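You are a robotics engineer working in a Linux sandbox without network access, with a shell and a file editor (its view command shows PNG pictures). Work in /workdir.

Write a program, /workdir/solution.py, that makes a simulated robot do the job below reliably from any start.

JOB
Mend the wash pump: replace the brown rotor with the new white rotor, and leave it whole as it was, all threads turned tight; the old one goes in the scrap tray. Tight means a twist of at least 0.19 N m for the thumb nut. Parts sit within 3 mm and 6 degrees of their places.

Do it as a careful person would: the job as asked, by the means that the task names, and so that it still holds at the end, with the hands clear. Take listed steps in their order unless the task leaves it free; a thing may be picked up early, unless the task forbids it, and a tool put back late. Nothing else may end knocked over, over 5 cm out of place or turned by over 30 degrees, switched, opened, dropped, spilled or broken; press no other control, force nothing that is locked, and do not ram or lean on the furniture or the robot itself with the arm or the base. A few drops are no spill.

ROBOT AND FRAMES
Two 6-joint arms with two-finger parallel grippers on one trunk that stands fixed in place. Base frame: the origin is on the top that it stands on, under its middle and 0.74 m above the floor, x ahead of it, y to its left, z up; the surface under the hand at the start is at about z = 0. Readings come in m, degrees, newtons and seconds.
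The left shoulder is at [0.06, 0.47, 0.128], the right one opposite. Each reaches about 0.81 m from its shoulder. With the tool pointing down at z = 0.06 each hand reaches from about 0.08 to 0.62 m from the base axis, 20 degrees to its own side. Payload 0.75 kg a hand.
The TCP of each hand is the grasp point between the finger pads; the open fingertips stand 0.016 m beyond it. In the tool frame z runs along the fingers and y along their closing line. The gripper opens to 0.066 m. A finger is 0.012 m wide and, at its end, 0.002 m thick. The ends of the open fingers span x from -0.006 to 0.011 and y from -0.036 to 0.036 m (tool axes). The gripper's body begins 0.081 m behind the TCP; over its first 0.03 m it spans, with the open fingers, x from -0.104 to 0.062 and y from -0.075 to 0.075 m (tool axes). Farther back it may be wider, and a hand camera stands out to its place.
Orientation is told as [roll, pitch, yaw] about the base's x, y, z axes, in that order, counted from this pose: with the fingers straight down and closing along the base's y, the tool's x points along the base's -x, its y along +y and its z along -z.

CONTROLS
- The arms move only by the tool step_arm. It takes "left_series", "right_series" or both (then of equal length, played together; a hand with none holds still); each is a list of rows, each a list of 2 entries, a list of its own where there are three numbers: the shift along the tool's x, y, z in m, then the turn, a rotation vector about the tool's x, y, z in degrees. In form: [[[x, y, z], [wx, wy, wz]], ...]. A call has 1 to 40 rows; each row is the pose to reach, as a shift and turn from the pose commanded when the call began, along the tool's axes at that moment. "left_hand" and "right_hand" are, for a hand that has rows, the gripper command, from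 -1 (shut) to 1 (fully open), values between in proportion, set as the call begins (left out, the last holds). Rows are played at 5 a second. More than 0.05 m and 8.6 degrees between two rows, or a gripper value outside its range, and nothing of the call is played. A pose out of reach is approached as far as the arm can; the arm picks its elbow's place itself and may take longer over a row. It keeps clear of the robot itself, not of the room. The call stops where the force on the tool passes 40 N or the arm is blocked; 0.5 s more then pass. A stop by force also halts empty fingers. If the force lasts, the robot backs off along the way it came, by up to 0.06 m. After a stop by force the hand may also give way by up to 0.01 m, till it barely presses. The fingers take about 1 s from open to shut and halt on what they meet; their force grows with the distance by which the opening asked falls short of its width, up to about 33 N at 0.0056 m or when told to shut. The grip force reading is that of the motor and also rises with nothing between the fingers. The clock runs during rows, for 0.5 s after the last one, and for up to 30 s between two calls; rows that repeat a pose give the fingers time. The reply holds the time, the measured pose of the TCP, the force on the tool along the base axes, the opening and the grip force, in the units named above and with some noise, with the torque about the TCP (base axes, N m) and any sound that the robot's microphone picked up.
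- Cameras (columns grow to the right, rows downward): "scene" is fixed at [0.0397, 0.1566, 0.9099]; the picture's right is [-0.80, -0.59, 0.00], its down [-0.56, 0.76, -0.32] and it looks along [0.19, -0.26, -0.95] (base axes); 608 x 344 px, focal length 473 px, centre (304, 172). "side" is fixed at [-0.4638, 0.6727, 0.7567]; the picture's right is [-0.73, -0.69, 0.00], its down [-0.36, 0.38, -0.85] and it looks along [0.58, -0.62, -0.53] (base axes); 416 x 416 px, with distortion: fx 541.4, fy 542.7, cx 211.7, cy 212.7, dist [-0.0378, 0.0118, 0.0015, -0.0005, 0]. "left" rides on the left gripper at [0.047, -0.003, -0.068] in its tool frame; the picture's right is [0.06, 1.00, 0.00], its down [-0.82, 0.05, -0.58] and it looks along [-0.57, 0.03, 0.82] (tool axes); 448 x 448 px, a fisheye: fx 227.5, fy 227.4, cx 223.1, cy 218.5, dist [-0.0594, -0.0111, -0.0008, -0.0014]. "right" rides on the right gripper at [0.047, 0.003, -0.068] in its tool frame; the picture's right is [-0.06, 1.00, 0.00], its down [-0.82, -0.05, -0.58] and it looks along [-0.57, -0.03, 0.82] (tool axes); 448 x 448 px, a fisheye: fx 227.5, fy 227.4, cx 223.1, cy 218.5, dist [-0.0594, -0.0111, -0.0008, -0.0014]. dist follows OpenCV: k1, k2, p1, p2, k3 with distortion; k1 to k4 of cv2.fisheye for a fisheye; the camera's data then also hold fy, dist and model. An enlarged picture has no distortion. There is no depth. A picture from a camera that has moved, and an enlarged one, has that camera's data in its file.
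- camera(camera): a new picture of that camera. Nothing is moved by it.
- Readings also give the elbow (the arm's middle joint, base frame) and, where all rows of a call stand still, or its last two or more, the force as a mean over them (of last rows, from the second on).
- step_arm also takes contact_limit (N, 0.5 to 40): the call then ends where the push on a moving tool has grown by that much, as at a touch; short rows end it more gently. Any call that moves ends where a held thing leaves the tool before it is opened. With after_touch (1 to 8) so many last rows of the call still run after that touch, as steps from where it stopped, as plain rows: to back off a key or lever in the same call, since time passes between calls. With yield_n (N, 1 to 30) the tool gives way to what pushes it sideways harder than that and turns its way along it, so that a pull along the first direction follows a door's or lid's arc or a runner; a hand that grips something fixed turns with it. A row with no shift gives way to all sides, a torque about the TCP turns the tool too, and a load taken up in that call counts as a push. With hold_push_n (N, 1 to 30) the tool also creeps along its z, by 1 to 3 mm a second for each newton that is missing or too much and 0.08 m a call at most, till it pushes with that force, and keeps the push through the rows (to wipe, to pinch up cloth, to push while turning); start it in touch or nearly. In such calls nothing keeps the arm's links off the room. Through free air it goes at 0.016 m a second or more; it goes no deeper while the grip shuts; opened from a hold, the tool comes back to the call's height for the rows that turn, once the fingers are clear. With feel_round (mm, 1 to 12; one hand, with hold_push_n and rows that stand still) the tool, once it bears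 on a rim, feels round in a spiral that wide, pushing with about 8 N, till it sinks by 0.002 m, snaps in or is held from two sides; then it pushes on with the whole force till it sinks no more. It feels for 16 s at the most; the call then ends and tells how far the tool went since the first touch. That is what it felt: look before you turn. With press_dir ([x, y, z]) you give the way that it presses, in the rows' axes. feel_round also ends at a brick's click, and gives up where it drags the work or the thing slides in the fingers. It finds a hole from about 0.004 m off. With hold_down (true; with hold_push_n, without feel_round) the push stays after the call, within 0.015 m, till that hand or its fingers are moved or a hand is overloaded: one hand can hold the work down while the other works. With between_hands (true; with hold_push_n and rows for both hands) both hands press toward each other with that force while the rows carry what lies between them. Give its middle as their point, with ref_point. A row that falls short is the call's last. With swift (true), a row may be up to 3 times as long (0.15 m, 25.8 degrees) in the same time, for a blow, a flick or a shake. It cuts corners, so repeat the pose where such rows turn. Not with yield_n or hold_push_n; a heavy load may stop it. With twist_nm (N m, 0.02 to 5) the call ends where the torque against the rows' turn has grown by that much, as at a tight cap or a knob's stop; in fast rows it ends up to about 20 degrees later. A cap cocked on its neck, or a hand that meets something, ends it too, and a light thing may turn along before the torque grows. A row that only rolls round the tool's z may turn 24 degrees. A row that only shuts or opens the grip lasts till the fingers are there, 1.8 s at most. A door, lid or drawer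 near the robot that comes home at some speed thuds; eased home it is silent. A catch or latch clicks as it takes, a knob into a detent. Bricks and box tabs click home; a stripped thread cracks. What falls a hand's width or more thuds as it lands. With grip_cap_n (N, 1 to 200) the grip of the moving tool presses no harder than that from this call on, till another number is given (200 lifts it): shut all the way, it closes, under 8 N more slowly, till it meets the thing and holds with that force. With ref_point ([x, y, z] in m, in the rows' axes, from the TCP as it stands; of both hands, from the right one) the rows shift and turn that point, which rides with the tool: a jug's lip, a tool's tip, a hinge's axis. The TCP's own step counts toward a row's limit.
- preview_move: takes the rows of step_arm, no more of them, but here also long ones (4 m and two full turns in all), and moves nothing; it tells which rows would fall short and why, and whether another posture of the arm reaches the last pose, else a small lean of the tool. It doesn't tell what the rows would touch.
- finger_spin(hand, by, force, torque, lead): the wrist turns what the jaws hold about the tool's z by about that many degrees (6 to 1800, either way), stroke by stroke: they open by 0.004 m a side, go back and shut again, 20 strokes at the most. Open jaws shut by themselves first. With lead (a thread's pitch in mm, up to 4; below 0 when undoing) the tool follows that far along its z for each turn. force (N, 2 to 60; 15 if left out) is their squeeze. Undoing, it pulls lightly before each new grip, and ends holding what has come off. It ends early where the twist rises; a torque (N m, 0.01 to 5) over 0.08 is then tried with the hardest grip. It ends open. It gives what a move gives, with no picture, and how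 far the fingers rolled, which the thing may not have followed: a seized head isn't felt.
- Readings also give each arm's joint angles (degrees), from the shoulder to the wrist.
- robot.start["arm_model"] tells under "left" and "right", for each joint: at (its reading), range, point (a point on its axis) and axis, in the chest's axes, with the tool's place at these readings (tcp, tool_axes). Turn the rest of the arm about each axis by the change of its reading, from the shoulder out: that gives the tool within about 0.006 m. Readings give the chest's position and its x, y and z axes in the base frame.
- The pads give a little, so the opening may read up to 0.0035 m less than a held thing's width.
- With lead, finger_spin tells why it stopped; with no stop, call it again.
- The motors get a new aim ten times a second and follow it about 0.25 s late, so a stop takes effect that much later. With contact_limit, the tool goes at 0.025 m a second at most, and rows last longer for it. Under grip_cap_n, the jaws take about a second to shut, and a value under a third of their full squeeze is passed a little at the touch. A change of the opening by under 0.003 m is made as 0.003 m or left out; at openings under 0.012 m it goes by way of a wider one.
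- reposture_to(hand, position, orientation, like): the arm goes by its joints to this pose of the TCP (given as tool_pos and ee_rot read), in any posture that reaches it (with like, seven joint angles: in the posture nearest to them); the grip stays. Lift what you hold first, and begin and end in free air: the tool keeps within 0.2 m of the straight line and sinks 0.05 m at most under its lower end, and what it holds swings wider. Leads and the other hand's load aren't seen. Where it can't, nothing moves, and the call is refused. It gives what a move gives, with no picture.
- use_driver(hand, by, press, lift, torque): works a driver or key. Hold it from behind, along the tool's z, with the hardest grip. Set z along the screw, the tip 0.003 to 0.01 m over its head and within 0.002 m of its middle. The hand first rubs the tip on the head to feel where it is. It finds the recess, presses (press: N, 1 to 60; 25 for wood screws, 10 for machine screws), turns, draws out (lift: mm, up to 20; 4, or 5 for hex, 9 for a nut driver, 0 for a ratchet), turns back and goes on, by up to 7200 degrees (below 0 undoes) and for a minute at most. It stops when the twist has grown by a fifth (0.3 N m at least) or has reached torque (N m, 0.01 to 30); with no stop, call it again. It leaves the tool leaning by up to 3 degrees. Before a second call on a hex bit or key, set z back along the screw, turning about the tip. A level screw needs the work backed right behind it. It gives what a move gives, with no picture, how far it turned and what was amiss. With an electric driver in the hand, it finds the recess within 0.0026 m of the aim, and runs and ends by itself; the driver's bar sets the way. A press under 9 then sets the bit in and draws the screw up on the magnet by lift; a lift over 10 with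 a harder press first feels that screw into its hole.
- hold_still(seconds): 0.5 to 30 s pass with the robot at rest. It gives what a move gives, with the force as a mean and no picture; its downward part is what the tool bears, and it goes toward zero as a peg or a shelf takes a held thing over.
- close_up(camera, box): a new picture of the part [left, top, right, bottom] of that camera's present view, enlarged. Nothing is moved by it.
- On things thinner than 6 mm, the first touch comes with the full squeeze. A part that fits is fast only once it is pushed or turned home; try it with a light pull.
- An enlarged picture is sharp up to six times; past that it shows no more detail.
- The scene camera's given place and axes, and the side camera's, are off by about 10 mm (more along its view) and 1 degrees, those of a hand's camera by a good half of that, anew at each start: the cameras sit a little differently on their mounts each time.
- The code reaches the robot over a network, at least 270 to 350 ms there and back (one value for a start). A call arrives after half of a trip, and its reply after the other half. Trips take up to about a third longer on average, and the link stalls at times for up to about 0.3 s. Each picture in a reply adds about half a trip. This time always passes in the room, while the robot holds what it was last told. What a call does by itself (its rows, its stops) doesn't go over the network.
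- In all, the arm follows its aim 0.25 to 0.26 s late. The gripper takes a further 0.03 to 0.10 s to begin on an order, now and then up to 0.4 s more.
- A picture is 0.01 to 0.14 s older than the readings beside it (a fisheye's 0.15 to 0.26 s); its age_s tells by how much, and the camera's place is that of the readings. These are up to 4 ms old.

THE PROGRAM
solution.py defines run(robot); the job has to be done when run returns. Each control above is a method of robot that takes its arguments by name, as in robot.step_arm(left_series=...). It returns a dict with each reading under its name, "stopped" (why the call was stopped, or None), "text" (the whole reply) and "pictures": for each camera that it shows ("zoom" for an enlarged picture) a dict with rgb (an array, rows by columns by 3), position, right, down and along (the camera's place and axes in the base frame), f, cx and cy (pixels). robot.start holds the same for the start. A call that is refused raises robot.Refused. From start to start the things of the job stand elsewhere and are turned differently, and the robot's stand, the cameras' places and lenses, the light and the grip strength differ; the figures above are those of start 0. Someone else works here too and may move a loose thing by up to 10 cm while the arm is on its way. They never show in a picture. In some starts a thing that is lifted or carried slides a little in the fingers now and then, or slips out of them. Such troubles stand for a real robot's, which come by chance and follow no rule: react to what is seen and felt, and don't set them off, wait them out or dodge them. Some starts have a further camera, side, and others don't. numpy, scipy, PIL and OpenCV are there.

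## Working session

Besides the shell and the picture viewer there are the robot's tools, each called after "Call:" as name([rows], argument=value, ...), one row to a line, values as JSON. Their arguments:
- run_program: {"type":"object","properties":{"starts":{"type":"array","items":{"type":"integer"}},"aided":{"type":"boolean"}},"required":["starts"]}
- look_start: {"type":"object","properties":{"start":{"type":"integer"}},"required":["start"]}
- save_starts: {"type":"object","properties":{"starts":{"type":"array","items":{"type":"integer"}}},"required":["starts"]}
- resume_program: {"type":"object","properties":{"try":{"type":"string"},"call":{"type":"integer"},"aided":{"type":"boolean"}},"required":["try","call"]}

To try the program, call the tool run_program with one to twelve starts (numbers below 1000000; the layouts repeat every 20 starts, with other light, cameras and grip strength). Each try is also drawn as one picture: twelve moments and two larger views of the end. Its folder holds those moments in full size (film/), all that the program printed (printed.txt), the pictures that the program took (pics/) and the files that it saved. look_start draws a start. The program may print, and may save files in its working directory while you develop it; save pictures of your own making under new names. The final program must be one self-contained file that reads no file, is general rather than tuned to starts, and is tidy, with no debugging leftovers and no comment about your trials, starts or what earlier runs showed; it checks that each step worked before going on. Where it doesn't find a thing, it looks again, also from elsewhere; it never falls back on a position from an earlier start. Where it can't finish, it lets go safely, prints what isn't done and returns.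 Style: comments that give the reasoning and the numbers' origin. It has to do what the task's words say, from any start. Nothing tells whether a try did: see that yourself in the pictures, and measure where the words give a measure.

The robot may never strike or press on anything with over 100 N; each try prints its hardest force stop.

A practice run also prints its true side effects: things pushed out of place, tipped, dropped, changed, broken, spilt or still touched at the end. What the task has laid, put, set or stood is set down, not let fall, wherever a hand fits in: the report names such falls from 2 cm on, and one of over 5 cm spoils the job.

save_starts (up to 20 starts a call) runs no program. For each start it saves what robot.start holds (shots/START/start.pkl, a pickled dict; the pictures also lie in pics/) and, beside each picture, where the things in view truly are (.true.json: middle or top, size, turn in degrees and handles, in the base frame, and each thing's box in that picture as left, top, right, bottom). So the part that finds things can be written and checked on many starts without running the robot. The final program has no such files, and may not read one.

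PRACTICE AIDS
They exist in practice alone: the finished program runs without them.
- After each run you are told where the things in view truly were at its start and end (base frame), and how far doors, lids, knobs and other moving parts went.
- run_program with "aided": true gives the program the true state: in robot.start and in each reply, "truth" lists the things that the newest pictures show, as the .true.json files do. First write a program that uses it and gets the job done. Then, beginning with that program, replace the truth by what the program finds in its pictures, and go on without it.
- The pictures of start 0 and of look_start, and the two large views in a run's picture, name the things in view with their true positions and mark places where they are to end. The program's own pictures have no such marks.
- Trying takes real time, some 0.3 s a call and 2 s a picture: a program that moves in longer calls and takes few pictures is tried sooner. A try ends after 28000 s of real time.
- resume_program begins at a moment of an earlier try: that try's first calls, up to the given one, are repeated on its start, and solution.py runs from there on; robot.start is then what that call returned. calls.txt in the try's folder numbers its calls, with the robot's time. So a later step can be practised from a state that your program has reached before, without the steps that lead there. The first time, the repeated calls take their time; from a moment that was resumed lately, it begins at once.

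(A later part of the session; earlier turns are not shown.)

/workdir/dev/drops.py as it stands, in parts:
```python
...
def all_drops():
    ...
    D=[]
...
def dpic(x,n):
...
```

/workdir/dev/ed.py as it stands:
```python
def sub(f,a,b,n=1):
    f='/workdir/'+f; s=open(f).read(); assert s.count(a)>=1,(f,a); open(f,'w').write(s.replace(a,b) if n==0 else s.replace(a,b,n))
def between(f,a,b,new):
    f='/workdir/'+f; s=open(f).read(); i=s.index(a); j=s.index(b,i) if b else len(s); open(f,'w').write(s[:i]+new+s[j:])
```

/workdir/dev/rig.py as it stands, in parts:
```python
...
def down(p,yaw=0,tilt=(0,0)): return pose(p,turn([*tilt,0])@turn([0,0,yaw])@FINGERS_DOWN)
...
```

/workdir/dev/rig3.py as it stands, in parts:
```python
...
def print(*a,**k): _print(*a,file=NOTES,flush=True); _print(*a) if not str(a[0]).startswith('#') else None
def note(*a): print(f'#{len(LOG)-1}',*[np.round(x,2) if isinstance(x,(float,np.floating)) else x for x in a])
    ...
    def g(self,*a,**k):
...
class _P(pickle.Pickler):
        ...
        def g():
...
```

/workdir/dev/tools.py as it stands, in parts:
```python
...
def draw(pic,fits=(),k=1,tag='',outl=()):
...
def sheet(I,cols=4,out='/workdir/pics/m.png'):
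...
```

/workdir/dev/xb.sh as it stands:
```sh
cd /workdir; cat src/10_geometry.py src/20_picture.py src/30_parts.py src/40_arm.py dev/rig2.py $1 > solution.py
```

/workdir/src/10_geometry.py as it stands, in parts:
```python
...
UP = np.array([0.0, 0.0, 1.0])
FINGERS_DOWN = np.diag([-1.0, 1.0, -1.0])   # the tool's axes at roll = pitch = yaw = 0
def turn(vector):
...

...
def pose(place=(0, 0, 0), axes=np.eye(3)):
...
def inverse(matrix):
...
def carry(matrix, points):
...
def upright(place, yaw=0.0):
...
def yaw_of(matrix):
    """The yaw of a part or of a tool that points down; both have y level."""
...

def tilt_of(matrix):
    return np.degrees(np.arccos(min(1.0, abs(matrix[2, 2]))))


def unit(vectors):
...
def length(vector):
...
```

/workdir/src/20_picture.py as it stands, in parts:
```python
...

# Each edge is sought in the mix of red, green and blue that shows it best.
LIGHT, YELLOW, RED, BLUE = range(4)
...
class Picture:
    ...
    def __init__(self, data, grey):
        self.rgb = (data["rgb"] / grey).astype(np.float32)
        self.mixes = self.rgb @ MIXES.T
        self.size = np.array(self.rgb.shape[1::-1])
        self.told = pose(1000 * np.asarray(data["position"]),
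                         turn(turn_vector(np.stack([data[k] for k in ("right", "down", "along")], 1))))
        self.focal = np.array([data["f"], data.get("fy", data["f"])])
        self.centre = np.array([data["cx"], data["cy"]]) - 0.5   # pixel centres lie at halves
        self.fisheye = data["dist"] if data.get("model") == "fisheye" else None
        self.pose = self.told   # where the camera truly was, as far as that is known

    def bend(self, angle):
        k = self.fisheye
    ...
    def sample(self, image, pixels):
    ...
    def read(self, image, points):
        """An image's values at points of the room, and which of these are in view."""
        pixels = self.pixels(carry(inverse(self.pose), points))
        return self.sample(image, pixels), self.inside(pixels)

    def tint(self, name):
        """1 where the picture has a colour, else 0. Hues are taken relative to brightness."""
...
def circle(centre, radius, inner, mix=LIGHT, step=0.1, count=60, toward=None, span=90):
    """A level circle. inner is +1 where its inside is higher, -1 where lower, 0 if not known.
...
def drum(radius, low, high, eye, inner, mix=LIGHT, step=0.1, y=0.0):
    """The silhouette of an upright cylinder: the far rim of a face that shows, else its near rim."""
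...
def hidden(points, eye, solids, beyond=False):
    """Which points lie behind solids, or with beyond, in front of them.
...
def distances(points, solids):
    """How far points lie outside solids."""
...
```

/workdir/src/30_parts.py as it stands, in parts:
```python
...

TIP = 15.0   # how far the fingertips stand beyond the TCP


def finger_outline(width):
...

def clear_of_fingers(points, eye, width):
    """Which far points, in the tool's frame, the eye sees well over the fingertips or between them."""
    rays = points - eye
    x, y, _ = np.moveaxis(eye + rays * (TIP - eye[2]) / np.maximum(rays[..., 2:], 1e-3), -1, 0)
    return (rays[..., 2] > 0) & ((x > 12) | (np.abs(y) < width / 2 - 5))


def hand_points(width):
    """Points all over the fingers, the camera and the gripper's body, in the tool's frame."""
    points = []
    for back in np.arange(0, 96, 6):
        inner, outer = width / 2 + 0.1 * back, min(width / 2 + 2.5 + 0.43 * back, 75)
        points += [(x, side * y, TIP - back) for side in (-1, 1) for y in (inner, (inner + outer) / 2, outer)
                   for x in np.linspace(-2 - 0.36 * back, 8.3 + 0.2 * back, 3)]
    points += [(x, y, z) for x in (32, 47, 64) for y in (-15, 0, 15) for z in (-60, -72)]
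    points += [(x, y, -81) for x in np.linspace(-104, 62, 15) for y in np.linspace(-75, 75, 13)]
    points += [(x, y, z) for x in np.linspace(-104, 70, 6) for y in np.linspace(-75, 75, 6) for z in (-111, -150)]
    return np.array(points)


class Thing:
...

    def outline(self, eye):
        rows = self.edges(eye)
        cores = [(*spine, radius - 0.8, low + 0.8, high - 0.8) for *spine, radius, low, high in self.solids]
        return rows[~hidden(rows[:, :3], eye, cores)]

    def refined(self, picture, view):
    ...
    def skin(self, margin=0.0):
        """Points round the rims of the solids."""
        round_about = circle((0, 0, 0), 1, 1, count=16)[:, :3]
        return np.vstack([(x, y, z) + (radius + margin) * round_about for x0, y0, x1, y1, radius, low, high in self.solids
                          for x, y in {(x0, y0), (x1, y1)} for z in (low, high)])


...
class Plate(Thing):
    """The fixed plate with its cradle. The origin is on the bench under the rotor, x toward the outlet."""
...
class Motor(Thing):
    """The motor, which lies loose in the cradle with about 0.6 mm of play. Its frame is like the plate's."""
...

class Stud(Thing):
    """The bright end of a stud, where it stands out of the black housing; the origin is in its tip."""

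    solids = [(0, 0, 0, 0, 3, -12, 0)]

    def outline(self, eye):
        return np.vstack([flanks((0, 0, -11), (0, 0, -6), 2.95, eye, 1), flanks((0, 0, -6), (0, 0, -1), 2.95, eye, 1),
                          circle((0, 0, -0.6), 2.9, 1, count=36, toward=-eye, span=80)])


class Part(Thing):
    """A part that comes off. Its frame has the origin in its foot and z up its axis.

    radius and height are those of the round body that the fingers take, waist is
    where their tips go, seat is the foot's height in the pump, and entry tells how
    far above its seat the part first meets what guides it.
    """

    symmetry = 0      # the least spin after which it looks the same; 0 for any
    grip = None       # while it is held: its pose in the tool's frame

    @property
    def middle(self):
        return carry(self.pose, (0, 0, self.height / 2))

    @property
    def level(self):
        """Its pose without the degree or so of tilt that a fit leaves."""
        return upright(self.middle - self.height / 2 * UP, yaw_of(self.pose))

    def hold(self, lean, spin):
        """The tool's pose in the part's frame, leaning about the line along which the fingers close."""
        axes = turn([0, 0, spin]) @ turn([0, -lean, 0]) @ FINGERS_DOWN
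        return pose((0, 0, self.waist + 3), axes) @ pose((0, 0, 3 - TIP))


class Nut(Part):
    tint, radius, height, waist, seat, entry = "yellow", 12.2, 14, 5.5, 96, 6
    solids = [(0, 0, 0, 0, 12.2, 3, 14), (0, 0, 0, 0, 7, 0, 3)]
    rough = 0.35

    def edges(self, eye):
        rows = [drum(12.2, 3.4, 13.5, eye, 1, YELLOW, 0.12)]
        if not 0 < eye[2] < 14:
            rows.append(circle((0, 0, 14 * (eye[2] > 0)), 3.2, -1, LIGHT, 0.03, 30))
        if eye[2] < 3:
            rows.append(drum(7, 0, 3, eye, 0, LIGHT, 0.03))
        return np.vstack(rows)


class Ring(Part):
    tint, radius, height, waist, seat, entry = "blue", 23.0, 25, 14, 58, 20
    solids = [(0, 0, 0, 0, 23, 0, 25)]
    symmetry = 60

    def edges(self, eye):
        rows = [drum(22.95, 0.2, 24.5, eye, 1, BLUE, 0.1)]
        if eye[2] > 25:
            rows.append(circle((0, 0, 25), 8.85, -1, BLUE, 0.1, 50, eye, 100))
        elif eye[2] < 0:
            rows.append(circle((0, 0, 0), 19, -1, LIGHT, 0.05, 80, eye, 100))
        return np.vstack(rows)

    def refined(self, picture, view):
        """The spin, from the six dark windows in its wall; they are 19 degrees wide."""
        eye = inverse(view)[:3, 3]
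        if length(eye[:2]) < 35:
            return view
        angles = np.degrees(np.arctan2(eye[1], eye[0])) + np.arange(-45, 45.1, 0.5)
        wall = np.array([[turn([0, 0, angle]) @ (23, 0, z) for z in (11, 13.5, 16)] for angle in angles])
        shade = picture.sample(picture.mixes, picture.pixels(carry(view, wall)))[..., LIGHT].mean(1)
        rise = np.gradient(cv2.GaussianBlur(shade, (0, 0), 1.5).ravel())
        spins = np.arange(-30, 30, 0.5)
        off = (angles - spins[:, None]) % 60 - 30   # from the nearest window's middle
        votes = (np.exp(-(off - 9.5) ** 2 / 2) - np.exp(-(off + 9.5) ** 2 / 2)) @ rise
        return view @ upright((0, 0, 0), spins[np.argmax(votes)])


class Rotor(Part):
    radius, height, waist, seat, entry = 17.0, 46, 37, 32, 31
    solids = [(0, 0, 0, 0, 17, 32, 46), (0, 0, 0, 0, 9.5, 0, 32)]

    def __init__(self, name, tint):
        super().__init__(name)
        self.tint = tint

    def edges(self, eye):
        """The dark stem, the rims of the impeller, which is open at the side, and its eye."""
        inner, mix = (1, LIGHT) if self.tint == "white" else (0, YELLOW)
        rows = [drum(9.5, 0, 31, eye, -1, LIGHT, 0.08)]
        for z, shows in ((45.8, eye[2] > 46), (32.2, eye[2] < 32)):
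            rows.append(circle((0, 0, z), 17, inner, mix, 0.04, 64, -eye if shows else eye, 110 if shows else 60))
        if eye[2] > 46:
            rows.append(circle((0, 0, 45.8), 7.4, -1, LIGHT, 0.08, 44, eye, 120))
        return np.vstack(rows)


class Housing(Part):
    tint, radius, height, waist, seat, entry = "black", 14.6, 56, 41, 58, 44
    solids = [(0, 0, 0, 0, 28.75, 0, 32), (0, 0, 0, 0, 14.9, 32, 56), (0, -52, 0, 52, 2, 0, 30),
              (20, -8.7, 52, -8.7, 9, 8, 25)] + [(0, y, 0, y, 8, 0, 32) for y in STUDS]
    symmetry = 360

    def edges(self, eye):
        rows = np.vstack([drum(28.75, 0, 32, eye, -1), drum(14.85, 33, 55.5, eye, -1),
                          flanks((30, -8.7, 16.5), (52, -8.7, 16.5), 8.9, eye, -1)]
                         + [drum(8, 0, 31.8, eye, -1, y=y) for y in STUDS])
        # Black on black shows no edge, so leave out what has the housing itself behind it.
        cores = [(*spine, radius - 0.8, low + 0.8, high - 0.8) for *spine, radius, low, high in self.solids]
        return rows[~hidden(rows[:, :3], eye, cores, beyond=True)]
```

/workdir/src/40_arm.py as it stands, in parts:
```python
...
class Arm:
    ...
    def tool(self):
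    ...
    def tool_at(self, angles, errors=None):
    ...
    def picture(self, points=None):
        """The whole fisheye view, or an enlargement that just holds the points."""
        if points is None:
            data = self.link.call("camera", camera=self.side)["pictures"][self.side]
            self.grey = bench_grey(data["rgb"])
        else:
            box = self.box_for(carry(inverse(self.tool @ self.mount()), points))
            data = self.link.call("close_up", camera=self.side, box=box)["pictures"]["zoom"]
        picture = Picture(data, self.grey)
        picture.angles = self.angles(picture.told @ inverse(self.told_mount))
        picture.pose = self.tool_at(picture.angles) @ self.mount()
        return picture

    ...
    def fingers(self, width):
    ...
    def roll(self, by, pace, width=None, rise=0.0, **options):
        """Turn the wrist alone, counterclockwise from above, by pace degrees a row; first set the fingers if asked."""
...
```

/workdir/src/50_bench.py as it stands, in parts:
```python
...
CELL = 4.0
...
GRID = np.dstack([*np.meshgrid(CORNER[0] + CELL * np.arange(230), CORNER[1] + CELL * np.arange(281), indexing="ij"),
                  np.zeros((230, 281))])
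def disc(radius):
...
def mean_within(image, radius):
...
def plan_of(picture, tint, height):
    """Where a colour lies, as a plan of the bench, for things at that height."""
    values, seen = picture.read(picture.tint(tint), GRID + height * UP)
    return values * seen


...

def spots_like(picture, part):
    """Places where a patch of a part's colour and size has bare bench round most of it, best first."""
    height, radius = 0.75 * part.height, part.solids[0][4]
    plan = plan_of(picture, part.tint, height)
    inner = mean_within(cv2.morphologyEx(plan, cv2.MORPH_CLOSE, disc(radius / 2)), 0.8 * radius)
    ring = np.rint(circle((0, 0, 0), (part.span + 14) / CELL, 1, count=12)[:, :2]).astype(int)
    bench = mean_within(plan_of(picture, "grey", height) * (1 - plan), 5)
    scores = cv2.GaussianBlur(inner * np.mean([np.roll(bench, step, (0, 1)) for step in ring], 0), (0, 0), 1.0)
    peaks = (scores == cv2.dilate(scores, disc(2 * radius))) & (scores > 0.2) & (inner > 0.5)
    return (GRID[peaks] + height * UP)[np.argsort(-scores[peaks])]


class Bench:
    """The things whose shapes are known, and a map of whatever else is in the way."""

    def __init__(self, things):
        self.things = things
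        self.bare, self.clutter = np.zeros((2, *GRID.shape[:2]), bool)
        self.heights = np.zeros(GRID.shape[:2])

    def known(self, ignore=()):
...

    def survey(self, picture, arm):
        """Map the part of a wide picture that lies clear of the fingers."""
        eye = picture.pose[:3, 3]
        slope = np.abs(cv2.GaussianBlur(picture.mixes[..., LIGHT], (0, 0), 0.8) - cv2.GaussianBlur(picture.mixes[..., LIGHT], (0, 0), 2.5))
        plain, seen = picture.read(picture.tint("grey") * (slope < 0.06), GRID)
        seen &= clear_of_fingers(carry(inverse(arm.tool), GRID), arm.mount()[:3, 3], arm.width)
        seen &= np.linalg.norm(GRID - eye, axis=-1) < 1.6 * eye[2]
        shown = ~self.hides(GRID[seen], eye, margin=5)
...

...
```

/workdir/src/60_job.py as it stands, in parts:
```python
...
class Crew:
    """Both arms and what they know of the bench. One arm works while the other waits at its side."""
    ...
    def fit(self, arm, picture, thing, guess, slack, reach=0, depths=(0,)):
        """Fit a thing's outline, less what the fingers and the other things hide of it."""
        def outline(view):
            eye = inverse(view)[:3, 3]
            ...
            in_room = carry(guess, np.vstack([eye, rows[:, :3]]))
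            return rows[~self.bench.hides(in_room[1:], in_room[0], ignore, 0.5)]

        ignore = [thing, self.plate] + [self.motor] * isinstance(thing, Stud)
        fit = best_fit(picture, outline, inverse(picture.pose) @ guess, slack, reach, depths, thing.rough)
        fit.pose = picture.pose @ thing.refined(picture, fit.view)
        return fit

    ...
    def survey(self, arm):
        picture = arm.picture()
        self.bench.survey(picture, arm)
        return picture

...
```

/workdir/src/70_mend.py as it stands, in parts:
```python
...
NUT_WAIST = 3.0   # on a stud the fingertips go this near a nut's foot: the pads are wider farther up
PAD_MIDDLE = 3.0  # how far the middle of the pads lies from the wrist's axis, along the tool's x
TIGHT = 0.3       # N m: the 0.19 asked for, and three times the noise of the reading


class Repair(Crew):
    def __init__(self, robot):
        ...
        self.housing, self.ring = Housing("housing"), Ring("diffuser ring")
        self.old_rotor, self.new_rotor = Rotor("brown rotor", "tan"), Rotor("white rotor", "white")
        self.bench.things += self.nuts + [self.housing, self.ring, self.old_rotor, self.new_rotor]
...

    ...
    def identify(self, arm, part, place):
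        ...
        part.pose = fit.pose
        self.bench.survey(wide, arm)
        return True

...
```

View /workdir/pics/m2.png

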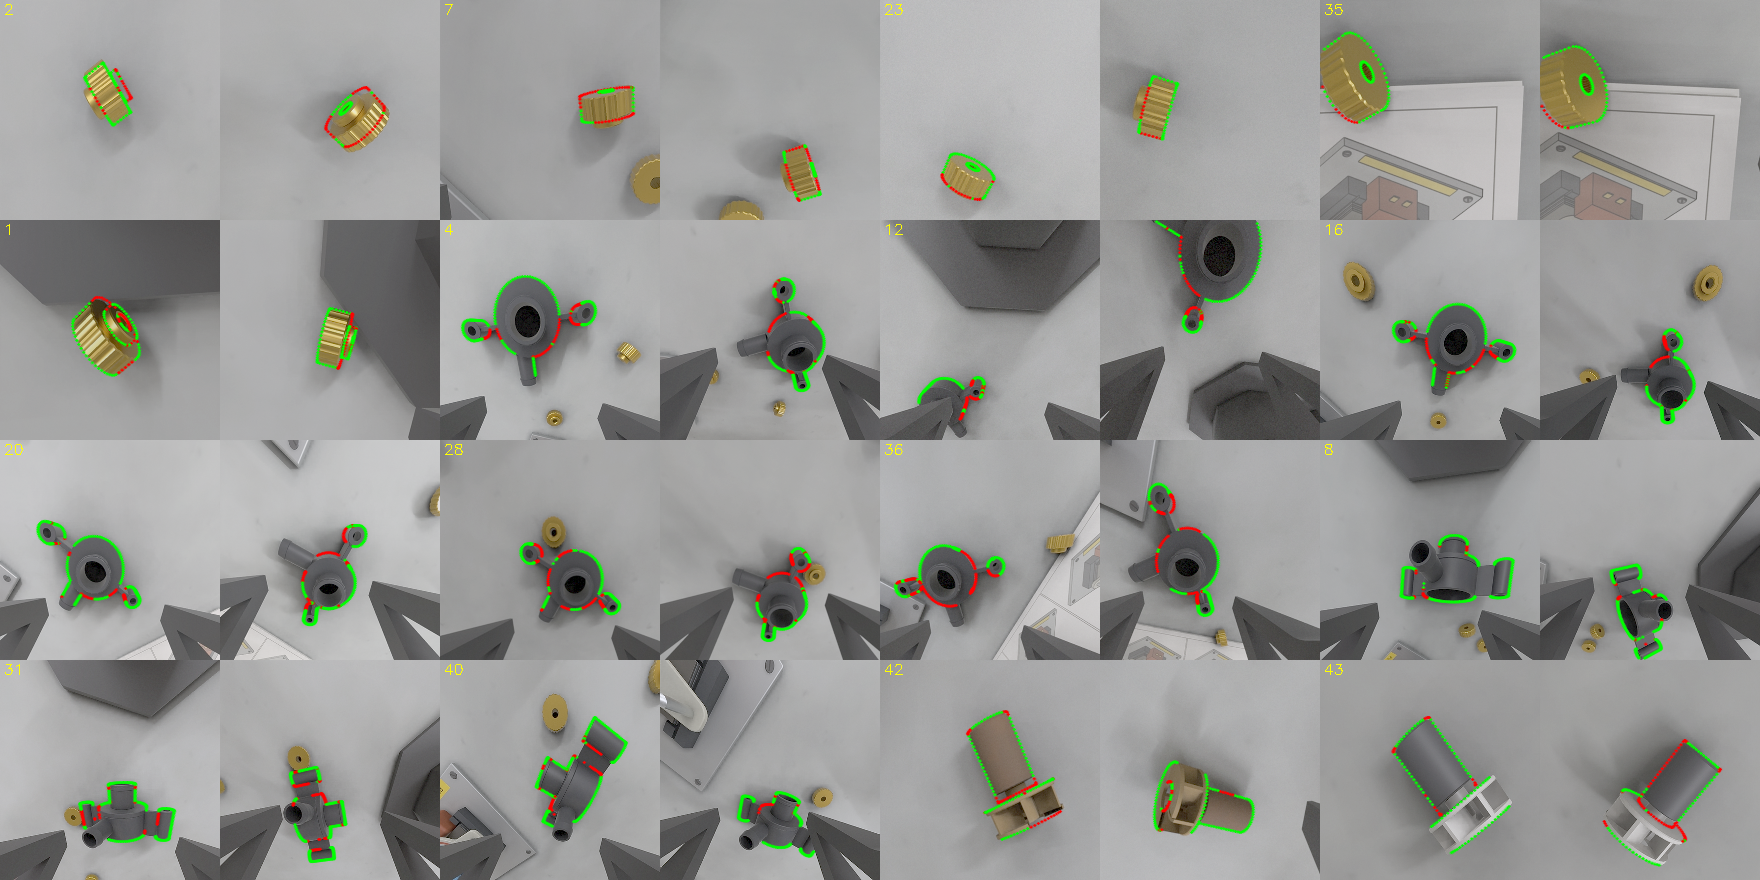

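```bash
cd /workdir && cp -r src /workdir/dev/src_v16 && grep -n "tilt_of\|Stud\|\.level\|plan_of\|survey" src/*.py | cut -c1-140; python - <<'E'
exec(open('dev/ed.py').read())
# geometry
sub('src/10_geometry.py','''def tilt_of(matrix):
    return np.degrees(np.arccos(min(1.0, abs(matrix[2, 2]))))
''','''def tilt_of(matrix):
    """How far a part's axis is from upright; 180 less the slant of a tool."""
    return np.degrees(np.arccos(np.clip(matrix[2, 2], -1, 1)))
''')
# picture
sub('src/20_picture.py','''        self.pose = self.told   # where the camera truly was, as far as that is known
''','''        self.pose = self.told   # where the camera truly was, as far as that is known
        self.hand = None        # for a hand's camera: its pose in the tool's frame, and the opening
''')
sub('src/20_picture.py','''        pixels = self.pixels(carry(inverse(self.pose), points))
        return self.sample(image, pixels), self.inside(pixels)
''','''        points = carry(inverse(self.pose), points)
        pixels = self.pixels(points)
        return self.sample(image, pixels), self.inside(pixels) & self.clear(points)

    def clear(self, rays):
        """Which rays pass well over the fingertips or between them."""
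        if self.hand is None:
            return np.ones(rays.shape[:-1], bool)
        mount, width = self.hand
        rays = rays @ mount[:3, :3].T
        x, y, _ = np.moveaxis(mount[:3, 3] + rays * (TIP - mount[2, 3]) / np.maximum(rays[..., 2:], 1e-3), -1, 0)
        return (rays[..., 2] > 0) & ((x > 12) | (np.abs(y) < width / 2 - 5))
''')
sub('src/20_picture.py','''# Each edge is sought''','''TIP = 15.0   # how far the fingertips stand beyond the TCP

# Each edge is sought''')
sub('src/30_parts.py','''TIP = 15.0   # how far the fingertips stand beyond the TCP

''','''PAD_MIDDLE = 3.0   # how far the middle of the pads lies from the wrist's axis, along the tool's x

''')
sub('src/70_mend.py','''PAD_MIDDLE = 3.0  # how far the middle of the pads lies from the wrist's axis, along the tool's x
''','')
between('src/30_parts.py','def clear_of_fingers','def hand_points','')
between('src/30_parts.py','class Stud(Thing)','class Part(Thing)','')
sub('src/60_job.py','''        ignore = [thing, self.plate] + [self.motor] * isinstance(thing, Stud)
''','')
sub('src/60_job.py','in_room[0], ignore, 0.5)','in_room[0], [thing, self.plate], 0.5)')
sub('src/30_parts.py','''        """Points round the rims of the solids."""''','''        """Points round the rims of the solids, 64 for each."""''')
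sub('src/30_parts.py','for x, y in {(x0, y0), (x1, y1)} for z','for x, y in ((x0, y0), (x1, y1)) for z')
sub('src/30_parts.py','''    def outline(self, eye):
        rows = self.edges(eye)
        cores = [(*spine, radius - 0.8, low + 0.8, high - 0.8) for *spine, radius, low, high in self.solids]
        return rows[~hidden(rows[:, :3], eye, cores)]
''','''    def unhidden(self, rows, eye, beyond=False):
        """The edges that the thing itself does not hide; with beyond, those that do not have it behind them."""
        cores = [(*spine, radius - 0.8, low + 0.8, high - 0.8) for *spine, radius, low, high in self.solids]
        return rows[~hidden(rows[:, :3], eye, cores, beyond)]

    def outline(self, eye):
        return self.unhidden(self.edges(eye), eye)
''')
between('src/30_parts.py',"        # Black on black shows no edge",None,'''        return self.unhidden(rows, eye, beyond=True)   # black on black shows no edge
''')
between('src/30_parts.py',"    radius and height are those","class Ring(Part)",'''    radius and height are those of the round body that the fingers take, waist is
    where their tips go, seat is the foot's height in the pump, and entry tells how
    far above its seat the part first meets what guides it. Its first tint is the
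    one it is sought by, and heart is the height at which that colour is centred.
    """

    symmetry = 0      # the least spin after which it looks the same; 0 for any
    grip = None       # while it is held: its pose in the tool's frame
    lost_at = None    # while its pose is unknown: where it was last

    @property
    def middle(self):
        return carry(self.pose, (0, 0, self.height / 2))

    @property
    def stands(self):
        return tilt_of(self.pose) < 10

    @property
    def level(self):
        """Its pose without the few degrees of tilt that a fit leaves on a part that stands."""
        return upright(self.middle - self.height / 2 * UP, yaw_of(self.pose)) if self.stands else self.pose

    def lose(self):
        self.lost_at, self.pose = self.middle, None

    def hold(self, lean, spin):
        """The tool's pose in the part's frame, leaning about the line along which the fingers close.

        From the side, the tips must pass well beyond the axis, and the pads' middle must lie on it.
        """
        axes = turn([0, 0, spin]) @ turn([0, -lean, 0]) @ FINGERS_DOWN
        sideways = np.sin(np.radians(lean)) ** 2
        return pose((0, 0, self.waist + 3), axes) @ pose((-PAD_MIDDLE * sideways, 0, 3 + 3 * sideways - TIP))

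    def attitudes(self):
        """Every way it might lie, some 15 degrees apart."""
        spins = range(0, 360, 20) if self.symmetry == 360 else [0]
        return [turn([0, 0, yaw]) @ turn([tilt, 0, 0]) @ turn([0, 0, spin]) for tilt in range(0, 181, 15) for spin in spins
                for yaw in np.linspace(0, 360, max(1, round(24 * np.sin(np.radians(tilt)))), endpoint=False)]


class Nut(Part):
    tints, heart = ["yellow"], 8
    radius, height, waist, seat, entry = 12.2, 14, 5.5, 96, 6
    solids = [(0, 0, 0, 0, 12.2, 3, 14), (0, 0, 0, 0, 7, 0, 3)]
    rough = 0.35

    def edges(self, eye):
        """The knurl and the boss under it against the background, the bore, and from below the boss's rim."""
        rows = [self.unhidden(np.vstack([drum(12.2, 3.4, 13.5, eye, 1, YELLOW, 0.12), drum(7, 0.2, 3, eye, 1, YELLOW, 0.12)]), eye, True)]
        if abs(eye[2] - 7) > 0.3 * length(eye):
            rows.append(circle((0, 0, 14 * (eye[2] > 0)), 3.2, -1, LIGHT, 0.03, 30))
        if eye[2] < -0.6 * length(eye):
            rows.append(drum(7, 0, 3, eye, 0, LIGHT, 0.03))
        return np.vstack(rows)


''')
sub('src/30_parts.py','''    tint, radius, height, waist, seat, entry = "blue", 23.0, 25, 14, 58, 20
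''','''    tints, heart = ["blue"], 12.5
    radius, height, waist, seat, entry = 23.0, 25, 14, 58, 20
''')
sub('src/30_parts.py','''    radius, height, waist, seat, entry = 17.0, 46, 37, 32, 31
    solids = [(0, 0, 0, 0, 17, 32, 46), (0, 0, 0, 0, 9.5, 0, 32)]

    def __init__(self, name, tint):
        super().__init__(name)
        self.tint = tint
''','''    heart = 38
    radius, height, waist, seat, entry = 17.0, 46, 37, 32, 31
    solids = [(0, 0, 0, 0, 17, 32, 46), (0, 0, 0, 0, 9.5, 0, 28)]

    def __init__(self, name, *tints):
        super().__init__(name)
        self.tints = tints
''')
sub('src/30_parts.py','if self.tint == "white"','if "white" in self.tints')
sub('src/30_parts.py','drum(9.5, 0, 31, eye, -1, LIGHT, 0.08)','drum(9.5, 0.3, 27.5, eye, -1, LIGHT, 0.08)')
sub('src/30_parts.py','''    tint, radius, height, waist, seat, entry = "black", 14.6, 56, 41, 58, 44
''','''    tints, heart = ["black"], 20
    radius, height, waist, seat, entry = 14.6, 56, 41, 58, 44
''')
sub('src/70_mend.py','Rotor("white rotor", "white")','Rotor("white rotor", "white", "black")')
sub('src/40_arm.py','''        picture.pose = self.tool_at(picture.angles) @ self.mount()
''','''        picture.pose, picture.hand = self.tool_at(picture.angles) @ self.mount(), (self.mount(), self.width)
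''')
sub('src/50_bench.py','def survey(self, picture, arm):','def survey(self, picture):')
sub('src/50_bench.py','''        seen &= clear_of_fingers(carry(inverse(arm.tool), GRID), arm.mount()[:3, 3], arm.width)
''','')
sub('src/50_bench.py','"""Map the part of a wide picture that lies clear of the fingers."""','"""Map what a wide picture shows within some 50 degrees of straight down."""')
sub('src/60_job.py','self.bench.survey(picture, arm)','self.bench.survey(picture)')
sub('src/70_mend.py','self.bench.survey(wide, arm)','self.bench.survey(wide)')
sub('src/50_bench.py','''    """Where a colour lies, as a plan of the bench, for things at that height."""
    values, seen = picture.read(picture.tint(tint), GRID + height * UP)''','''    """Where a colour lies, as a plan of the bench, for things at a height or a plan of heights."""
    values, seen = picture.read(picture.tint(tint), GRID + np.multiply.outer(height, UP))''')
between('src/50_bench.py','def spots_like','class Bench:','''def spots_like(picture, part, tops):
    """Places where a patch of a part's colour and size lies on the bench or the pump, the likeliest first."""
    heights, radius = tops + part.heart, part.solids[0][4]
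    plan = plan_of(picture, part.tints[0], heights)
    inner = mean_within(cv2.morphologyEx(plan, cv2.MORPH_CLOSE, disc(radius / 2)), 0.8 * radius)
    ring = np.rint(circle((0, 0, 0), (part.span + 14) / CELL, 1, count=12)[:, :2]).astype(int)
    ground = mean_within(np.maximum(plan_of(picture, "grey", heights), tops > 0) * (1 - plan), 5)
    scores = cv2.GaussianBlur(inner * np.mean([np.roll(ground, step, (0, 1)) for step in ring], 0) ** 2, (0, 0), 1.0)
    peaks = (scores == cv2.dilate(scores, disc(2 * radius))) & (scores > 0.08) & (inner > 0.2)
    spots = GRID[peaks] + np.outer(heights[peaks], UP)
    far = 0 if part.lost_at is None else np.linalg.norm((spots - part.lost_at)[:, :2], axis=1)
    return spots[np.argsort(-scores[peaks] / (1 + (far / 200) ** 2))]   # what falls bounces 150 mm at times


def likely_poses(picture, part, spot, supports):
    """The few distinct poses whose silhouettes best cover a part's colours in an enlarged picture.

    The part is tried in every attitude, along the ray to the spot, resting at each height of supports.
    """
    size, reach = picture.size // 4, 14
    colour = cv2.resize(np.max([picture.tint(name) for name in part.tints], 0), size, interpolation=cv2.INTER_AREA)
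    clear = picture.clear(picture.rays(4 * np.dstack(np.meshgrid(*map(np.arange, size))) + 1.5))
    target = np.pad((2 * colour - 1) * clear, reach)
    skin, eye, camera = part.skin() - part.heart * UP, picture.pose[:3, 3], inverse(picture.pose)
    trials = []
    for axes in part.attitudes():
        for height in supports - (skin @ axes[2]).min():
            trial = camera @ pose(eye + (spot - eye) * (height - eye[2]) / (spot - eye)[2], axes)
            shape = np.zeros(size[::-1], np.float32)
            for rim in np.split(np.int32(4 * (picture.pixels(carry(trial, skin)) - 1.5)), len(part.solids)):
                cv2.fillConvexPoly(shape, cv2.convexHull(rim), 1, shift=4)
            _, score, _, shift = cv2.minMaxLoc(cv2.matchTemplate(target, shape, cv2.TM_CCORR))
            trials.append((score, trial, 4.0 * (np.array(shift) - reach)))
    poses, axes = [], [0, 2] if part.symmetry == 360 else [2]
    for _, trial, shift in sorted(trials, key=lambda trial: -trial[0]):
        place = length(trial[:3, 3]) * picture.rays(picture.pixels(trial[:3, 3]) + shift)
        guess = picture.pose @ pose(place, trial[:3, :3]) @ pose(-part.heart * UP)
        if all(np.abs(guess - other)[:3, axes].max() > 0.35 for other in poses):
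            poses.append(guess)
        if len(poses) == 8:
            break
    return poses


''')
sub('src/50_bench.py','''    def survey(self, picture):''','''    def tops(self):
        """A plan of the heights of the things on which a part could come to lie."""
        tops = np.zeros(GRID.shape[:2], np.float32)
        for thing in self.known():
            near = np.linalg.norm(GRID - thing.pose[:3, 3] * (1, 1, 0), axis=-1) < min(thing.span, 110)
            for height in range(6, 120, 4):
                inside = distances(carry(inverse(thing.pose), GRID[near] + height * UP), thing.solids) < 0
                tops[near] = np.maximum(tops[near], inside * (height + 2))
        return tops

    def survey(self, picture):''')
E
cat > dev/t11.py <<'E'
exec(open('/workdir/dev/drops.py').read())
import time, itertools
from multiprocessing import Pool
cv2.setNumThreads(1)
D=all_drops()
def crew_for(x):
    c=Crew.__new__(Crew); c.plate,c.motor=Plate('plate',x['plate']),Motor('motor',x['motor'])
    parts={p.name:p for p in [Nut("first thumb nut"), Nut("second thumb nut"),Housing("housing"), Ring("diffuser ring"),Rotor("brown rotor", "tan"), Rotor("white rotor", "white","black")]}
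    for n,p in parts.items(): p.pose=x['others'][n]
    part=parts[x['name']]; part.pose=None
    c.bench=Bench([c.plate,c.motor]+[p for p in parts.values() if p.pose is not None and p.pose[2,3]>30]); return c,part
def arm_of(p): return NS(mount=lambda:p.note['mount'],width=p.note['width'],held=None,tool=p.pose@inverse(p.note['mount']))
def dp(x,n): p=dpic(x,n); p.hand=(p.note['mount'],p.note['width']); return p
def one(i):
    x=D[i]; c,part=crew_for(x); t=time.process_time()
    true=1000*np.array(x['last']['centre'])+(x['plate'][:3,3]-(1000*np.array(x['true_motor']['centre'])+(14,0,0)))*(1,1,0)
    tops=c.bench.tops(); rank=[]
    for n in (x['wide'],x['pics'][0]):
        S=spots_like(dp(x,n),part,tops); d=[length((s-true)[:2]) for s in S]; k=[j for j in range(len(S)) if d[j]<40]; rank.append(f"{k[0] if k else '-'}/{len(S)}")
    m=x['pics'][0]; z=dp(x,m+1); s=S[np.argmin(d)] if k else true
    G=likely_poses(z,part,s,np.array([0.]))
    G+=[g@pose((0,0,2*part.heart),turn([180,0,0])) for g in G[:2]] if part.heart<15 else []
    fits=[c.fit(arm_of(z),z,part,g,[4,4,4,8,8,8],15) for g in G]
    worth=lambda f:f.count*(2-1/max(f.share,0.01))
    order=sorted(range(len(fits)),key=lambda j:-worth(fits[j])); top=[]
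    for j in order:
        f=fits[j]; f.j=j
        if all(np.abs(f.pose-g.pose)[:3,[0,2] if part.symmetry==360 else [2]].max()>0.3 for g in top): top.append(f)
    out=f"{i:2d} {x['name'][:14]:14s} t{x['last']['tilt']:3d} {time.process_time()-t:4.1f}s {rank} "+' | '.join(f"#{f.j} t{tilt_of(f.pose):3.0f} {f.share:.2f} {worth(f):3.0f}" for f in top[:3])+f"  d{carry(top[0].pose,(0,0,part.height/2))-true}"
    return out,[draw(z,top[:1],k=220/z.size[0],tag=i)]
if __name__=='__main__':
    ids=[int(a) for a in sys.argv[1:]] or range(len(D))
    R=Pool(2).map(one,ids,1)
    for o,_ in R: print(o)
    sheet([im for _,I in R for im in I],9)
E
OMP_NUM_THREADS=1 OPENBLAS_NUM_THREADS=1 python dev/t11.py
```

```text
src/10_geometry.py:72:def tilt_of(matrix):
src/30_parts.py:132:class Stud(Thing):
src/50_bench.py:22:def plan_of(picture, tint, height):
src/50_bench.py:34:    places = GRID[mean_within(plan_of(picture, "red", 42), 12) > 0.35] * (1, 1, 0)
src/50_bench.py:56:    yellow = cv2.morphologyEx((plan_of(picture, "yellow", 25) > 0.5).astype(np.uint8), cv2.MORPH_CLOSE, disc(10))
src/50_bench.py:85:    plan = plan_of(picture, part.tint, height)
src/50_bench.py:88:    bench = mean_within(plan_of(picture, "grey", height) * (1 - plan), 5)
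src/50_bench.py:113:    def survey(self, picture, arm):
src/60_job.py:118:        ignore = [thing, self.plate] + [self.motor] * isinstance(thing, Stud)
src/60_job.py:146:    def survey(self, arm):
src/60_job.py:148:        self.bench.survey(picture, arm)
src/60_job.py:161:            yield self.survey(self.working)
src/60_job.py:172:            yield self.survey(arm)
src/60_job.py:203:                    self.survey(arm)
src/70_mend.py:60:        self.bench.survey(wide, arm)
src/70_mend.py:70:                    self.survey(arm)
src/70_mend.py:105:                room = self.choose(arm, [part.level @ hold], width, [part], lift)[1]
src/70_mend.py:109:                    best, most = part.level @ hold, room
src/70_mend.py:358:        return length(off[:2]) < 2 and off[2] < 2.5 and tilt_of(part.pose) < 3
src/70_mend.py:400:        return self.survey(arm)
 0 first thumb nu t  0  1.3s ['3/4', '0/1'] #5 t  6 0.82  58 | #0 t179 0.56  13 | #7 t 45 0.36 -26  d[-1.24 -0.03  3.41]
 1 second thumb n t112  1.5s ['-/5', '1/2'] #0 t109 0.64  29 | #8 t 82 0.59  14 | #2 t107 0.53   4  d[-0.3  -0.63 -1.52]
 2 first thumb nu t 90  1.3s ['0/5', '0/1'] #9 t 93 0.70  33 | #8 t 87 0.50   1 | #6 t 78 0.36 -29  d[10.56  0.25  1.11]
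 3 second thumb n t180  1.2s ['0/8', '0/4'] #0 t179 0.92 113 | #1 t  0 0.76  48 | #6 t 50 0.45 -10  d[5.64 2.24 0.87]
 4 housing        t  0  4.7s ['0/3', '0/4'] #0 t 20 0.43 -30 | #7 t158 0.40 -51 | #2 t 28 0.35 -67  d[ 3.92 21.06  4.41]
 5 diffuser ring  t180  1.1s ['0/1', '0/1'] #1 t180 0.97 145 | #0 t  0 0.79  78 | #7 t 54 0.26 -65  d[  6.83 -10.43  -3.36]
 6 first thumb nu t  0  1.2s ['0/3', '0/2'] #1 t  8 0.86  66 | #9 t172 0.60  25 | #4 t 31 0.39 -20  d[1.09 0.88 0.23]
 7 second thumb n t 90  1.2s ['1/6', '0/5'] #0 t 97 0.55   7 | #1 t 69 0.30 -30 | #5 t115 0.23 -40  d[-0.13  0.06  2.56]
 8 housing        t122  4.1s ['0/4', '0/3'] #0 t121 0.87 181 | #3 t121 0.83 173 | #4 t115 0.37 -51  d[  9.24  -3.22 -13.01]
 9 diffuser ring  t  0  1.1s ['0/1', '0/1'] #0 t  0 0.99 133 | #1 t180 0.69  60 | #4 t 72 0.23 -75  d[ 0.39  1.29 -0.62]
10 first thumb nu t180  1.4s ['0/4', '0/1'] #0 t172 0.69  51 | #8 t 13 0.67  32 | #3 t114 0.46  -9  d[3.45 0.32 0.32]
11 second thumb n t 90  1.2s ['1/4', '0/1'] #8 t 94 0.65  22 | #1 t112 0.58  14 | #2 t 54 0.56  13  d[11.44  1.34  0.86]
12 housing        t  0  4.3s ['0/6', '0/2'] #2 t  1 0.58  25 | #4 t105 0.30 -46 | #1 t101 0.26 -66  d[ -7.25 -77.14   0.08]
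13 diffuser ring  t  0  1.2s ['0/1', '0/1'] #0 t  0 0.99 135 | #1 t180 0.71  63 | #5 t 52 0.26 -67  d[ 5.24  0.14 -1.31]
14 first thumb nu t180  1.2s ['0/4', '0/1'] #0 t177 0.93 115 | #1 t  1 0.74  44 | #7 t127 0.43 -16  d[6.08 1.78 0.96]
15 second thumb n t  0  1.2s ['1/4', '0/2'] #1 t  5 0.88  70 | #0 t173 0.62  29 | #6 t 34 0.37 -24  d[ 6.13 -2.02  1.26]
16 housing        t  0  4.6s ['0/6', '0/1'] #2 t  0 0.71 108 | #3 t175 0.48  -8 | #5 t 20 0.37 -63  d[-5.73  8.74  0.75]
17 diffuser ring  t180  1.1s ['0/1', '0/1'] #1 t179 0.96 112 | #0 t  1 0.77  57 | #7 t130 0.22 -86  d[ 0.65  4.28 -1.6 ]
18 first thumb nu t  0  1.3s ['0/4', '0/2'] #1 t 13 0.78  44 | #9 t167 0.61  29 | #6 t 47 0.44 -12  d[-0.54 -1.04 -0.93]
19 second thumb n t  0  1.2s ['1/7', '1/4'] #8 t 18 0.82  55 | #0 t164 0.58  20 | #3 t 45 0.46  -8  d[-0.49 -1.97 -0.77]
20 housing        t  0  4.3s ['0/5', '0/3'] #0 t  1 0.80 153 | #1 t  1 0.71 101 | #2 t 19 0.45 -26  d[-3.18 16.62 -1.06]
21 diffuser ring  t  0  1.2s ['0/1', '0/1'] #0 t  0 1.00 137 | #1 t180 0.71  64 | #7 t 67 0.23 -73  d[-1.43  0.43 -1.88]
22 first thumb nu t180  1.3s ['0/3', '0/1'] #0 t 25 0.66  30 | #8 t147 0.59  18 | #5 t 97 0.54   6  d[-0.95  1.71  1.48]
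23 second thumb n t 90  1.2s ['2/3', '1/3'] #0 t 89 0.80  65 | #1 t 78 0.50   0 | #3 t 84 0.29 -31  d[0.65 0.29 2.45]
24 housing        t  0  4.5s ['0/4', '0/4'] #1 t  1 0.78 141 | #3 t179 0.74 126 | #7 t156 0.44 -31  d[-9.   14.02 -0.59]
25 diffuser ring  t180  1.1s ['0/1', '0/1'] #1 t179 0.96 141 | #0 t  0 0.76  71 | #3 t160 0.61  27  d[ 0.38 -0.27 -0.06]
26 first thumb nu t180  1.5s ['0/3', '0/1'] #4 t170 0.74  63 | #9 t 92 0.53   5 | #1 t 93 0.51   2  d[ 1.8  -1.09  1.11]
27 second thumb n t  0  1.3s ['1/3', '1/2'] #8 t 13 0.78  52 | #0 t169 0.60  23 | #2 t 48 0.40 -20  d[ 3.2  -0.93 -0.38]
28 housing        t  0  4.6s ['0/3', '0/2'] #2 t  2 0.61  54 | #6 t142 0.34 -71 | #4 t 31 0.26 -109  d[-8.08 12.22 -0.85]
29 first thumb nu t  0  1.2s ['0/4', '0/2'] #1 t 12 0.83  60 | #9 t169 0.62  31 | #5 t 25 0.55  10  d[ 1.23 -1.11 -0.26]
30 second thumb n t  0  1.2s ['0/4', '0/2'] #8 t 14 0.82  58 | #0 t169 0.62  31 | #1 t 46 0.47  -7  d[ 0.9  -1.14 -0.78]
31 housing        t 90  4.2s ['0/4', '0/3'] #1 t 90 0.83 162 | #6 t112 0.39 -43 | #7 t123 0.31 -69  d[  3.54   5.29 -16.3 ]
32 diffuser ring  t  0  1.1s ['0/1', '0/1'] #0 t  0 0.99 135 | #1 t180 0.70  61 | #7 t 51 0.23 -75  d[ 0.02 -0.01 -0.87]
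33 white rotor    t 76  0.9s ['2/5', '0/1'] #0 t169 0.32 -49 | #4 t 91 0.32 -60 | #3 t164 0.26 -61  d[-2.19  1.36 14.48]
34 first thumb nu t180  1.3s ['0/3', '0/2'] #3 t179 0.84  91 | #6 t 19 0.64  26 | #8 t 95 0.57  10  d[0.97 0.42 0.08]
35 second thumb n t 90  1.2s ['2/3', '0/1'] #2 t 90 0.86  65 | #9 t138 0.56  12 | #3 t 88 0.54   8  d[-1.46 -0.26  1.48]
36 housing        t  0  4.7s ['0/6', '0/3'] #0 t  5 0.41 -42 | #2 t153 0.30 -87 | #1 t 94 0.23 -93  d[-11.36  10.66  -1.7 ]
37 diffuser ring  t 90  1.2s ['0/1', '0/1'] #1 t 89 0.74  66 | #9 t 92 0.69  58 | #4 t117 0.34 -49  d[ 0.36  0.13 -0.25]
38 first thumb nu t  0  1.3s ['0/4', '0/2'] #1 t  5 0.73  42 | #0 t175 0.53   7 | #4 t 35 0.38 -22  d[ 2.4  -0.05  0.7 ]
39 second thumb n t180  1.2s ['1/4', '1/2'] #9 t176 0.89 105 | #1 t 14 0.78  52 | #2 t120 0.42 -17  d[3.14 0.54 0.28]
40 housing        t 90  4.5s ['0/4', '0/2'] #5 t 90 0.76 135 | #0 t 93 0.48 -14 | #4 t113 0.41 -42  d[ -1.96   6.08 -14.98]
41 diffuser ring  t  0  1.1s ['0/1', '0/1'] #0 t  1 1.00 104 | #1 t179 0.64  33 | #4 t 67 0.22 -76  d[ 1.32  1.29 -0.26]
42 brown rotor    t 76  0.9s ['0/9', '0/1'] #0 t 75 0.77  65 | #3 t137 0.26 -60 | #1 t164 0.14 -101  d[-0.24 -1.31  1.38]
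43 white rotor    t 76  0.9s ['2/3', '0/1'] #1 t 77 0.80  73 | #0 t152 0.27 -58 | #2 t175 0.23 -69  d[ 2.98 -0.61 -2.8 ]
```

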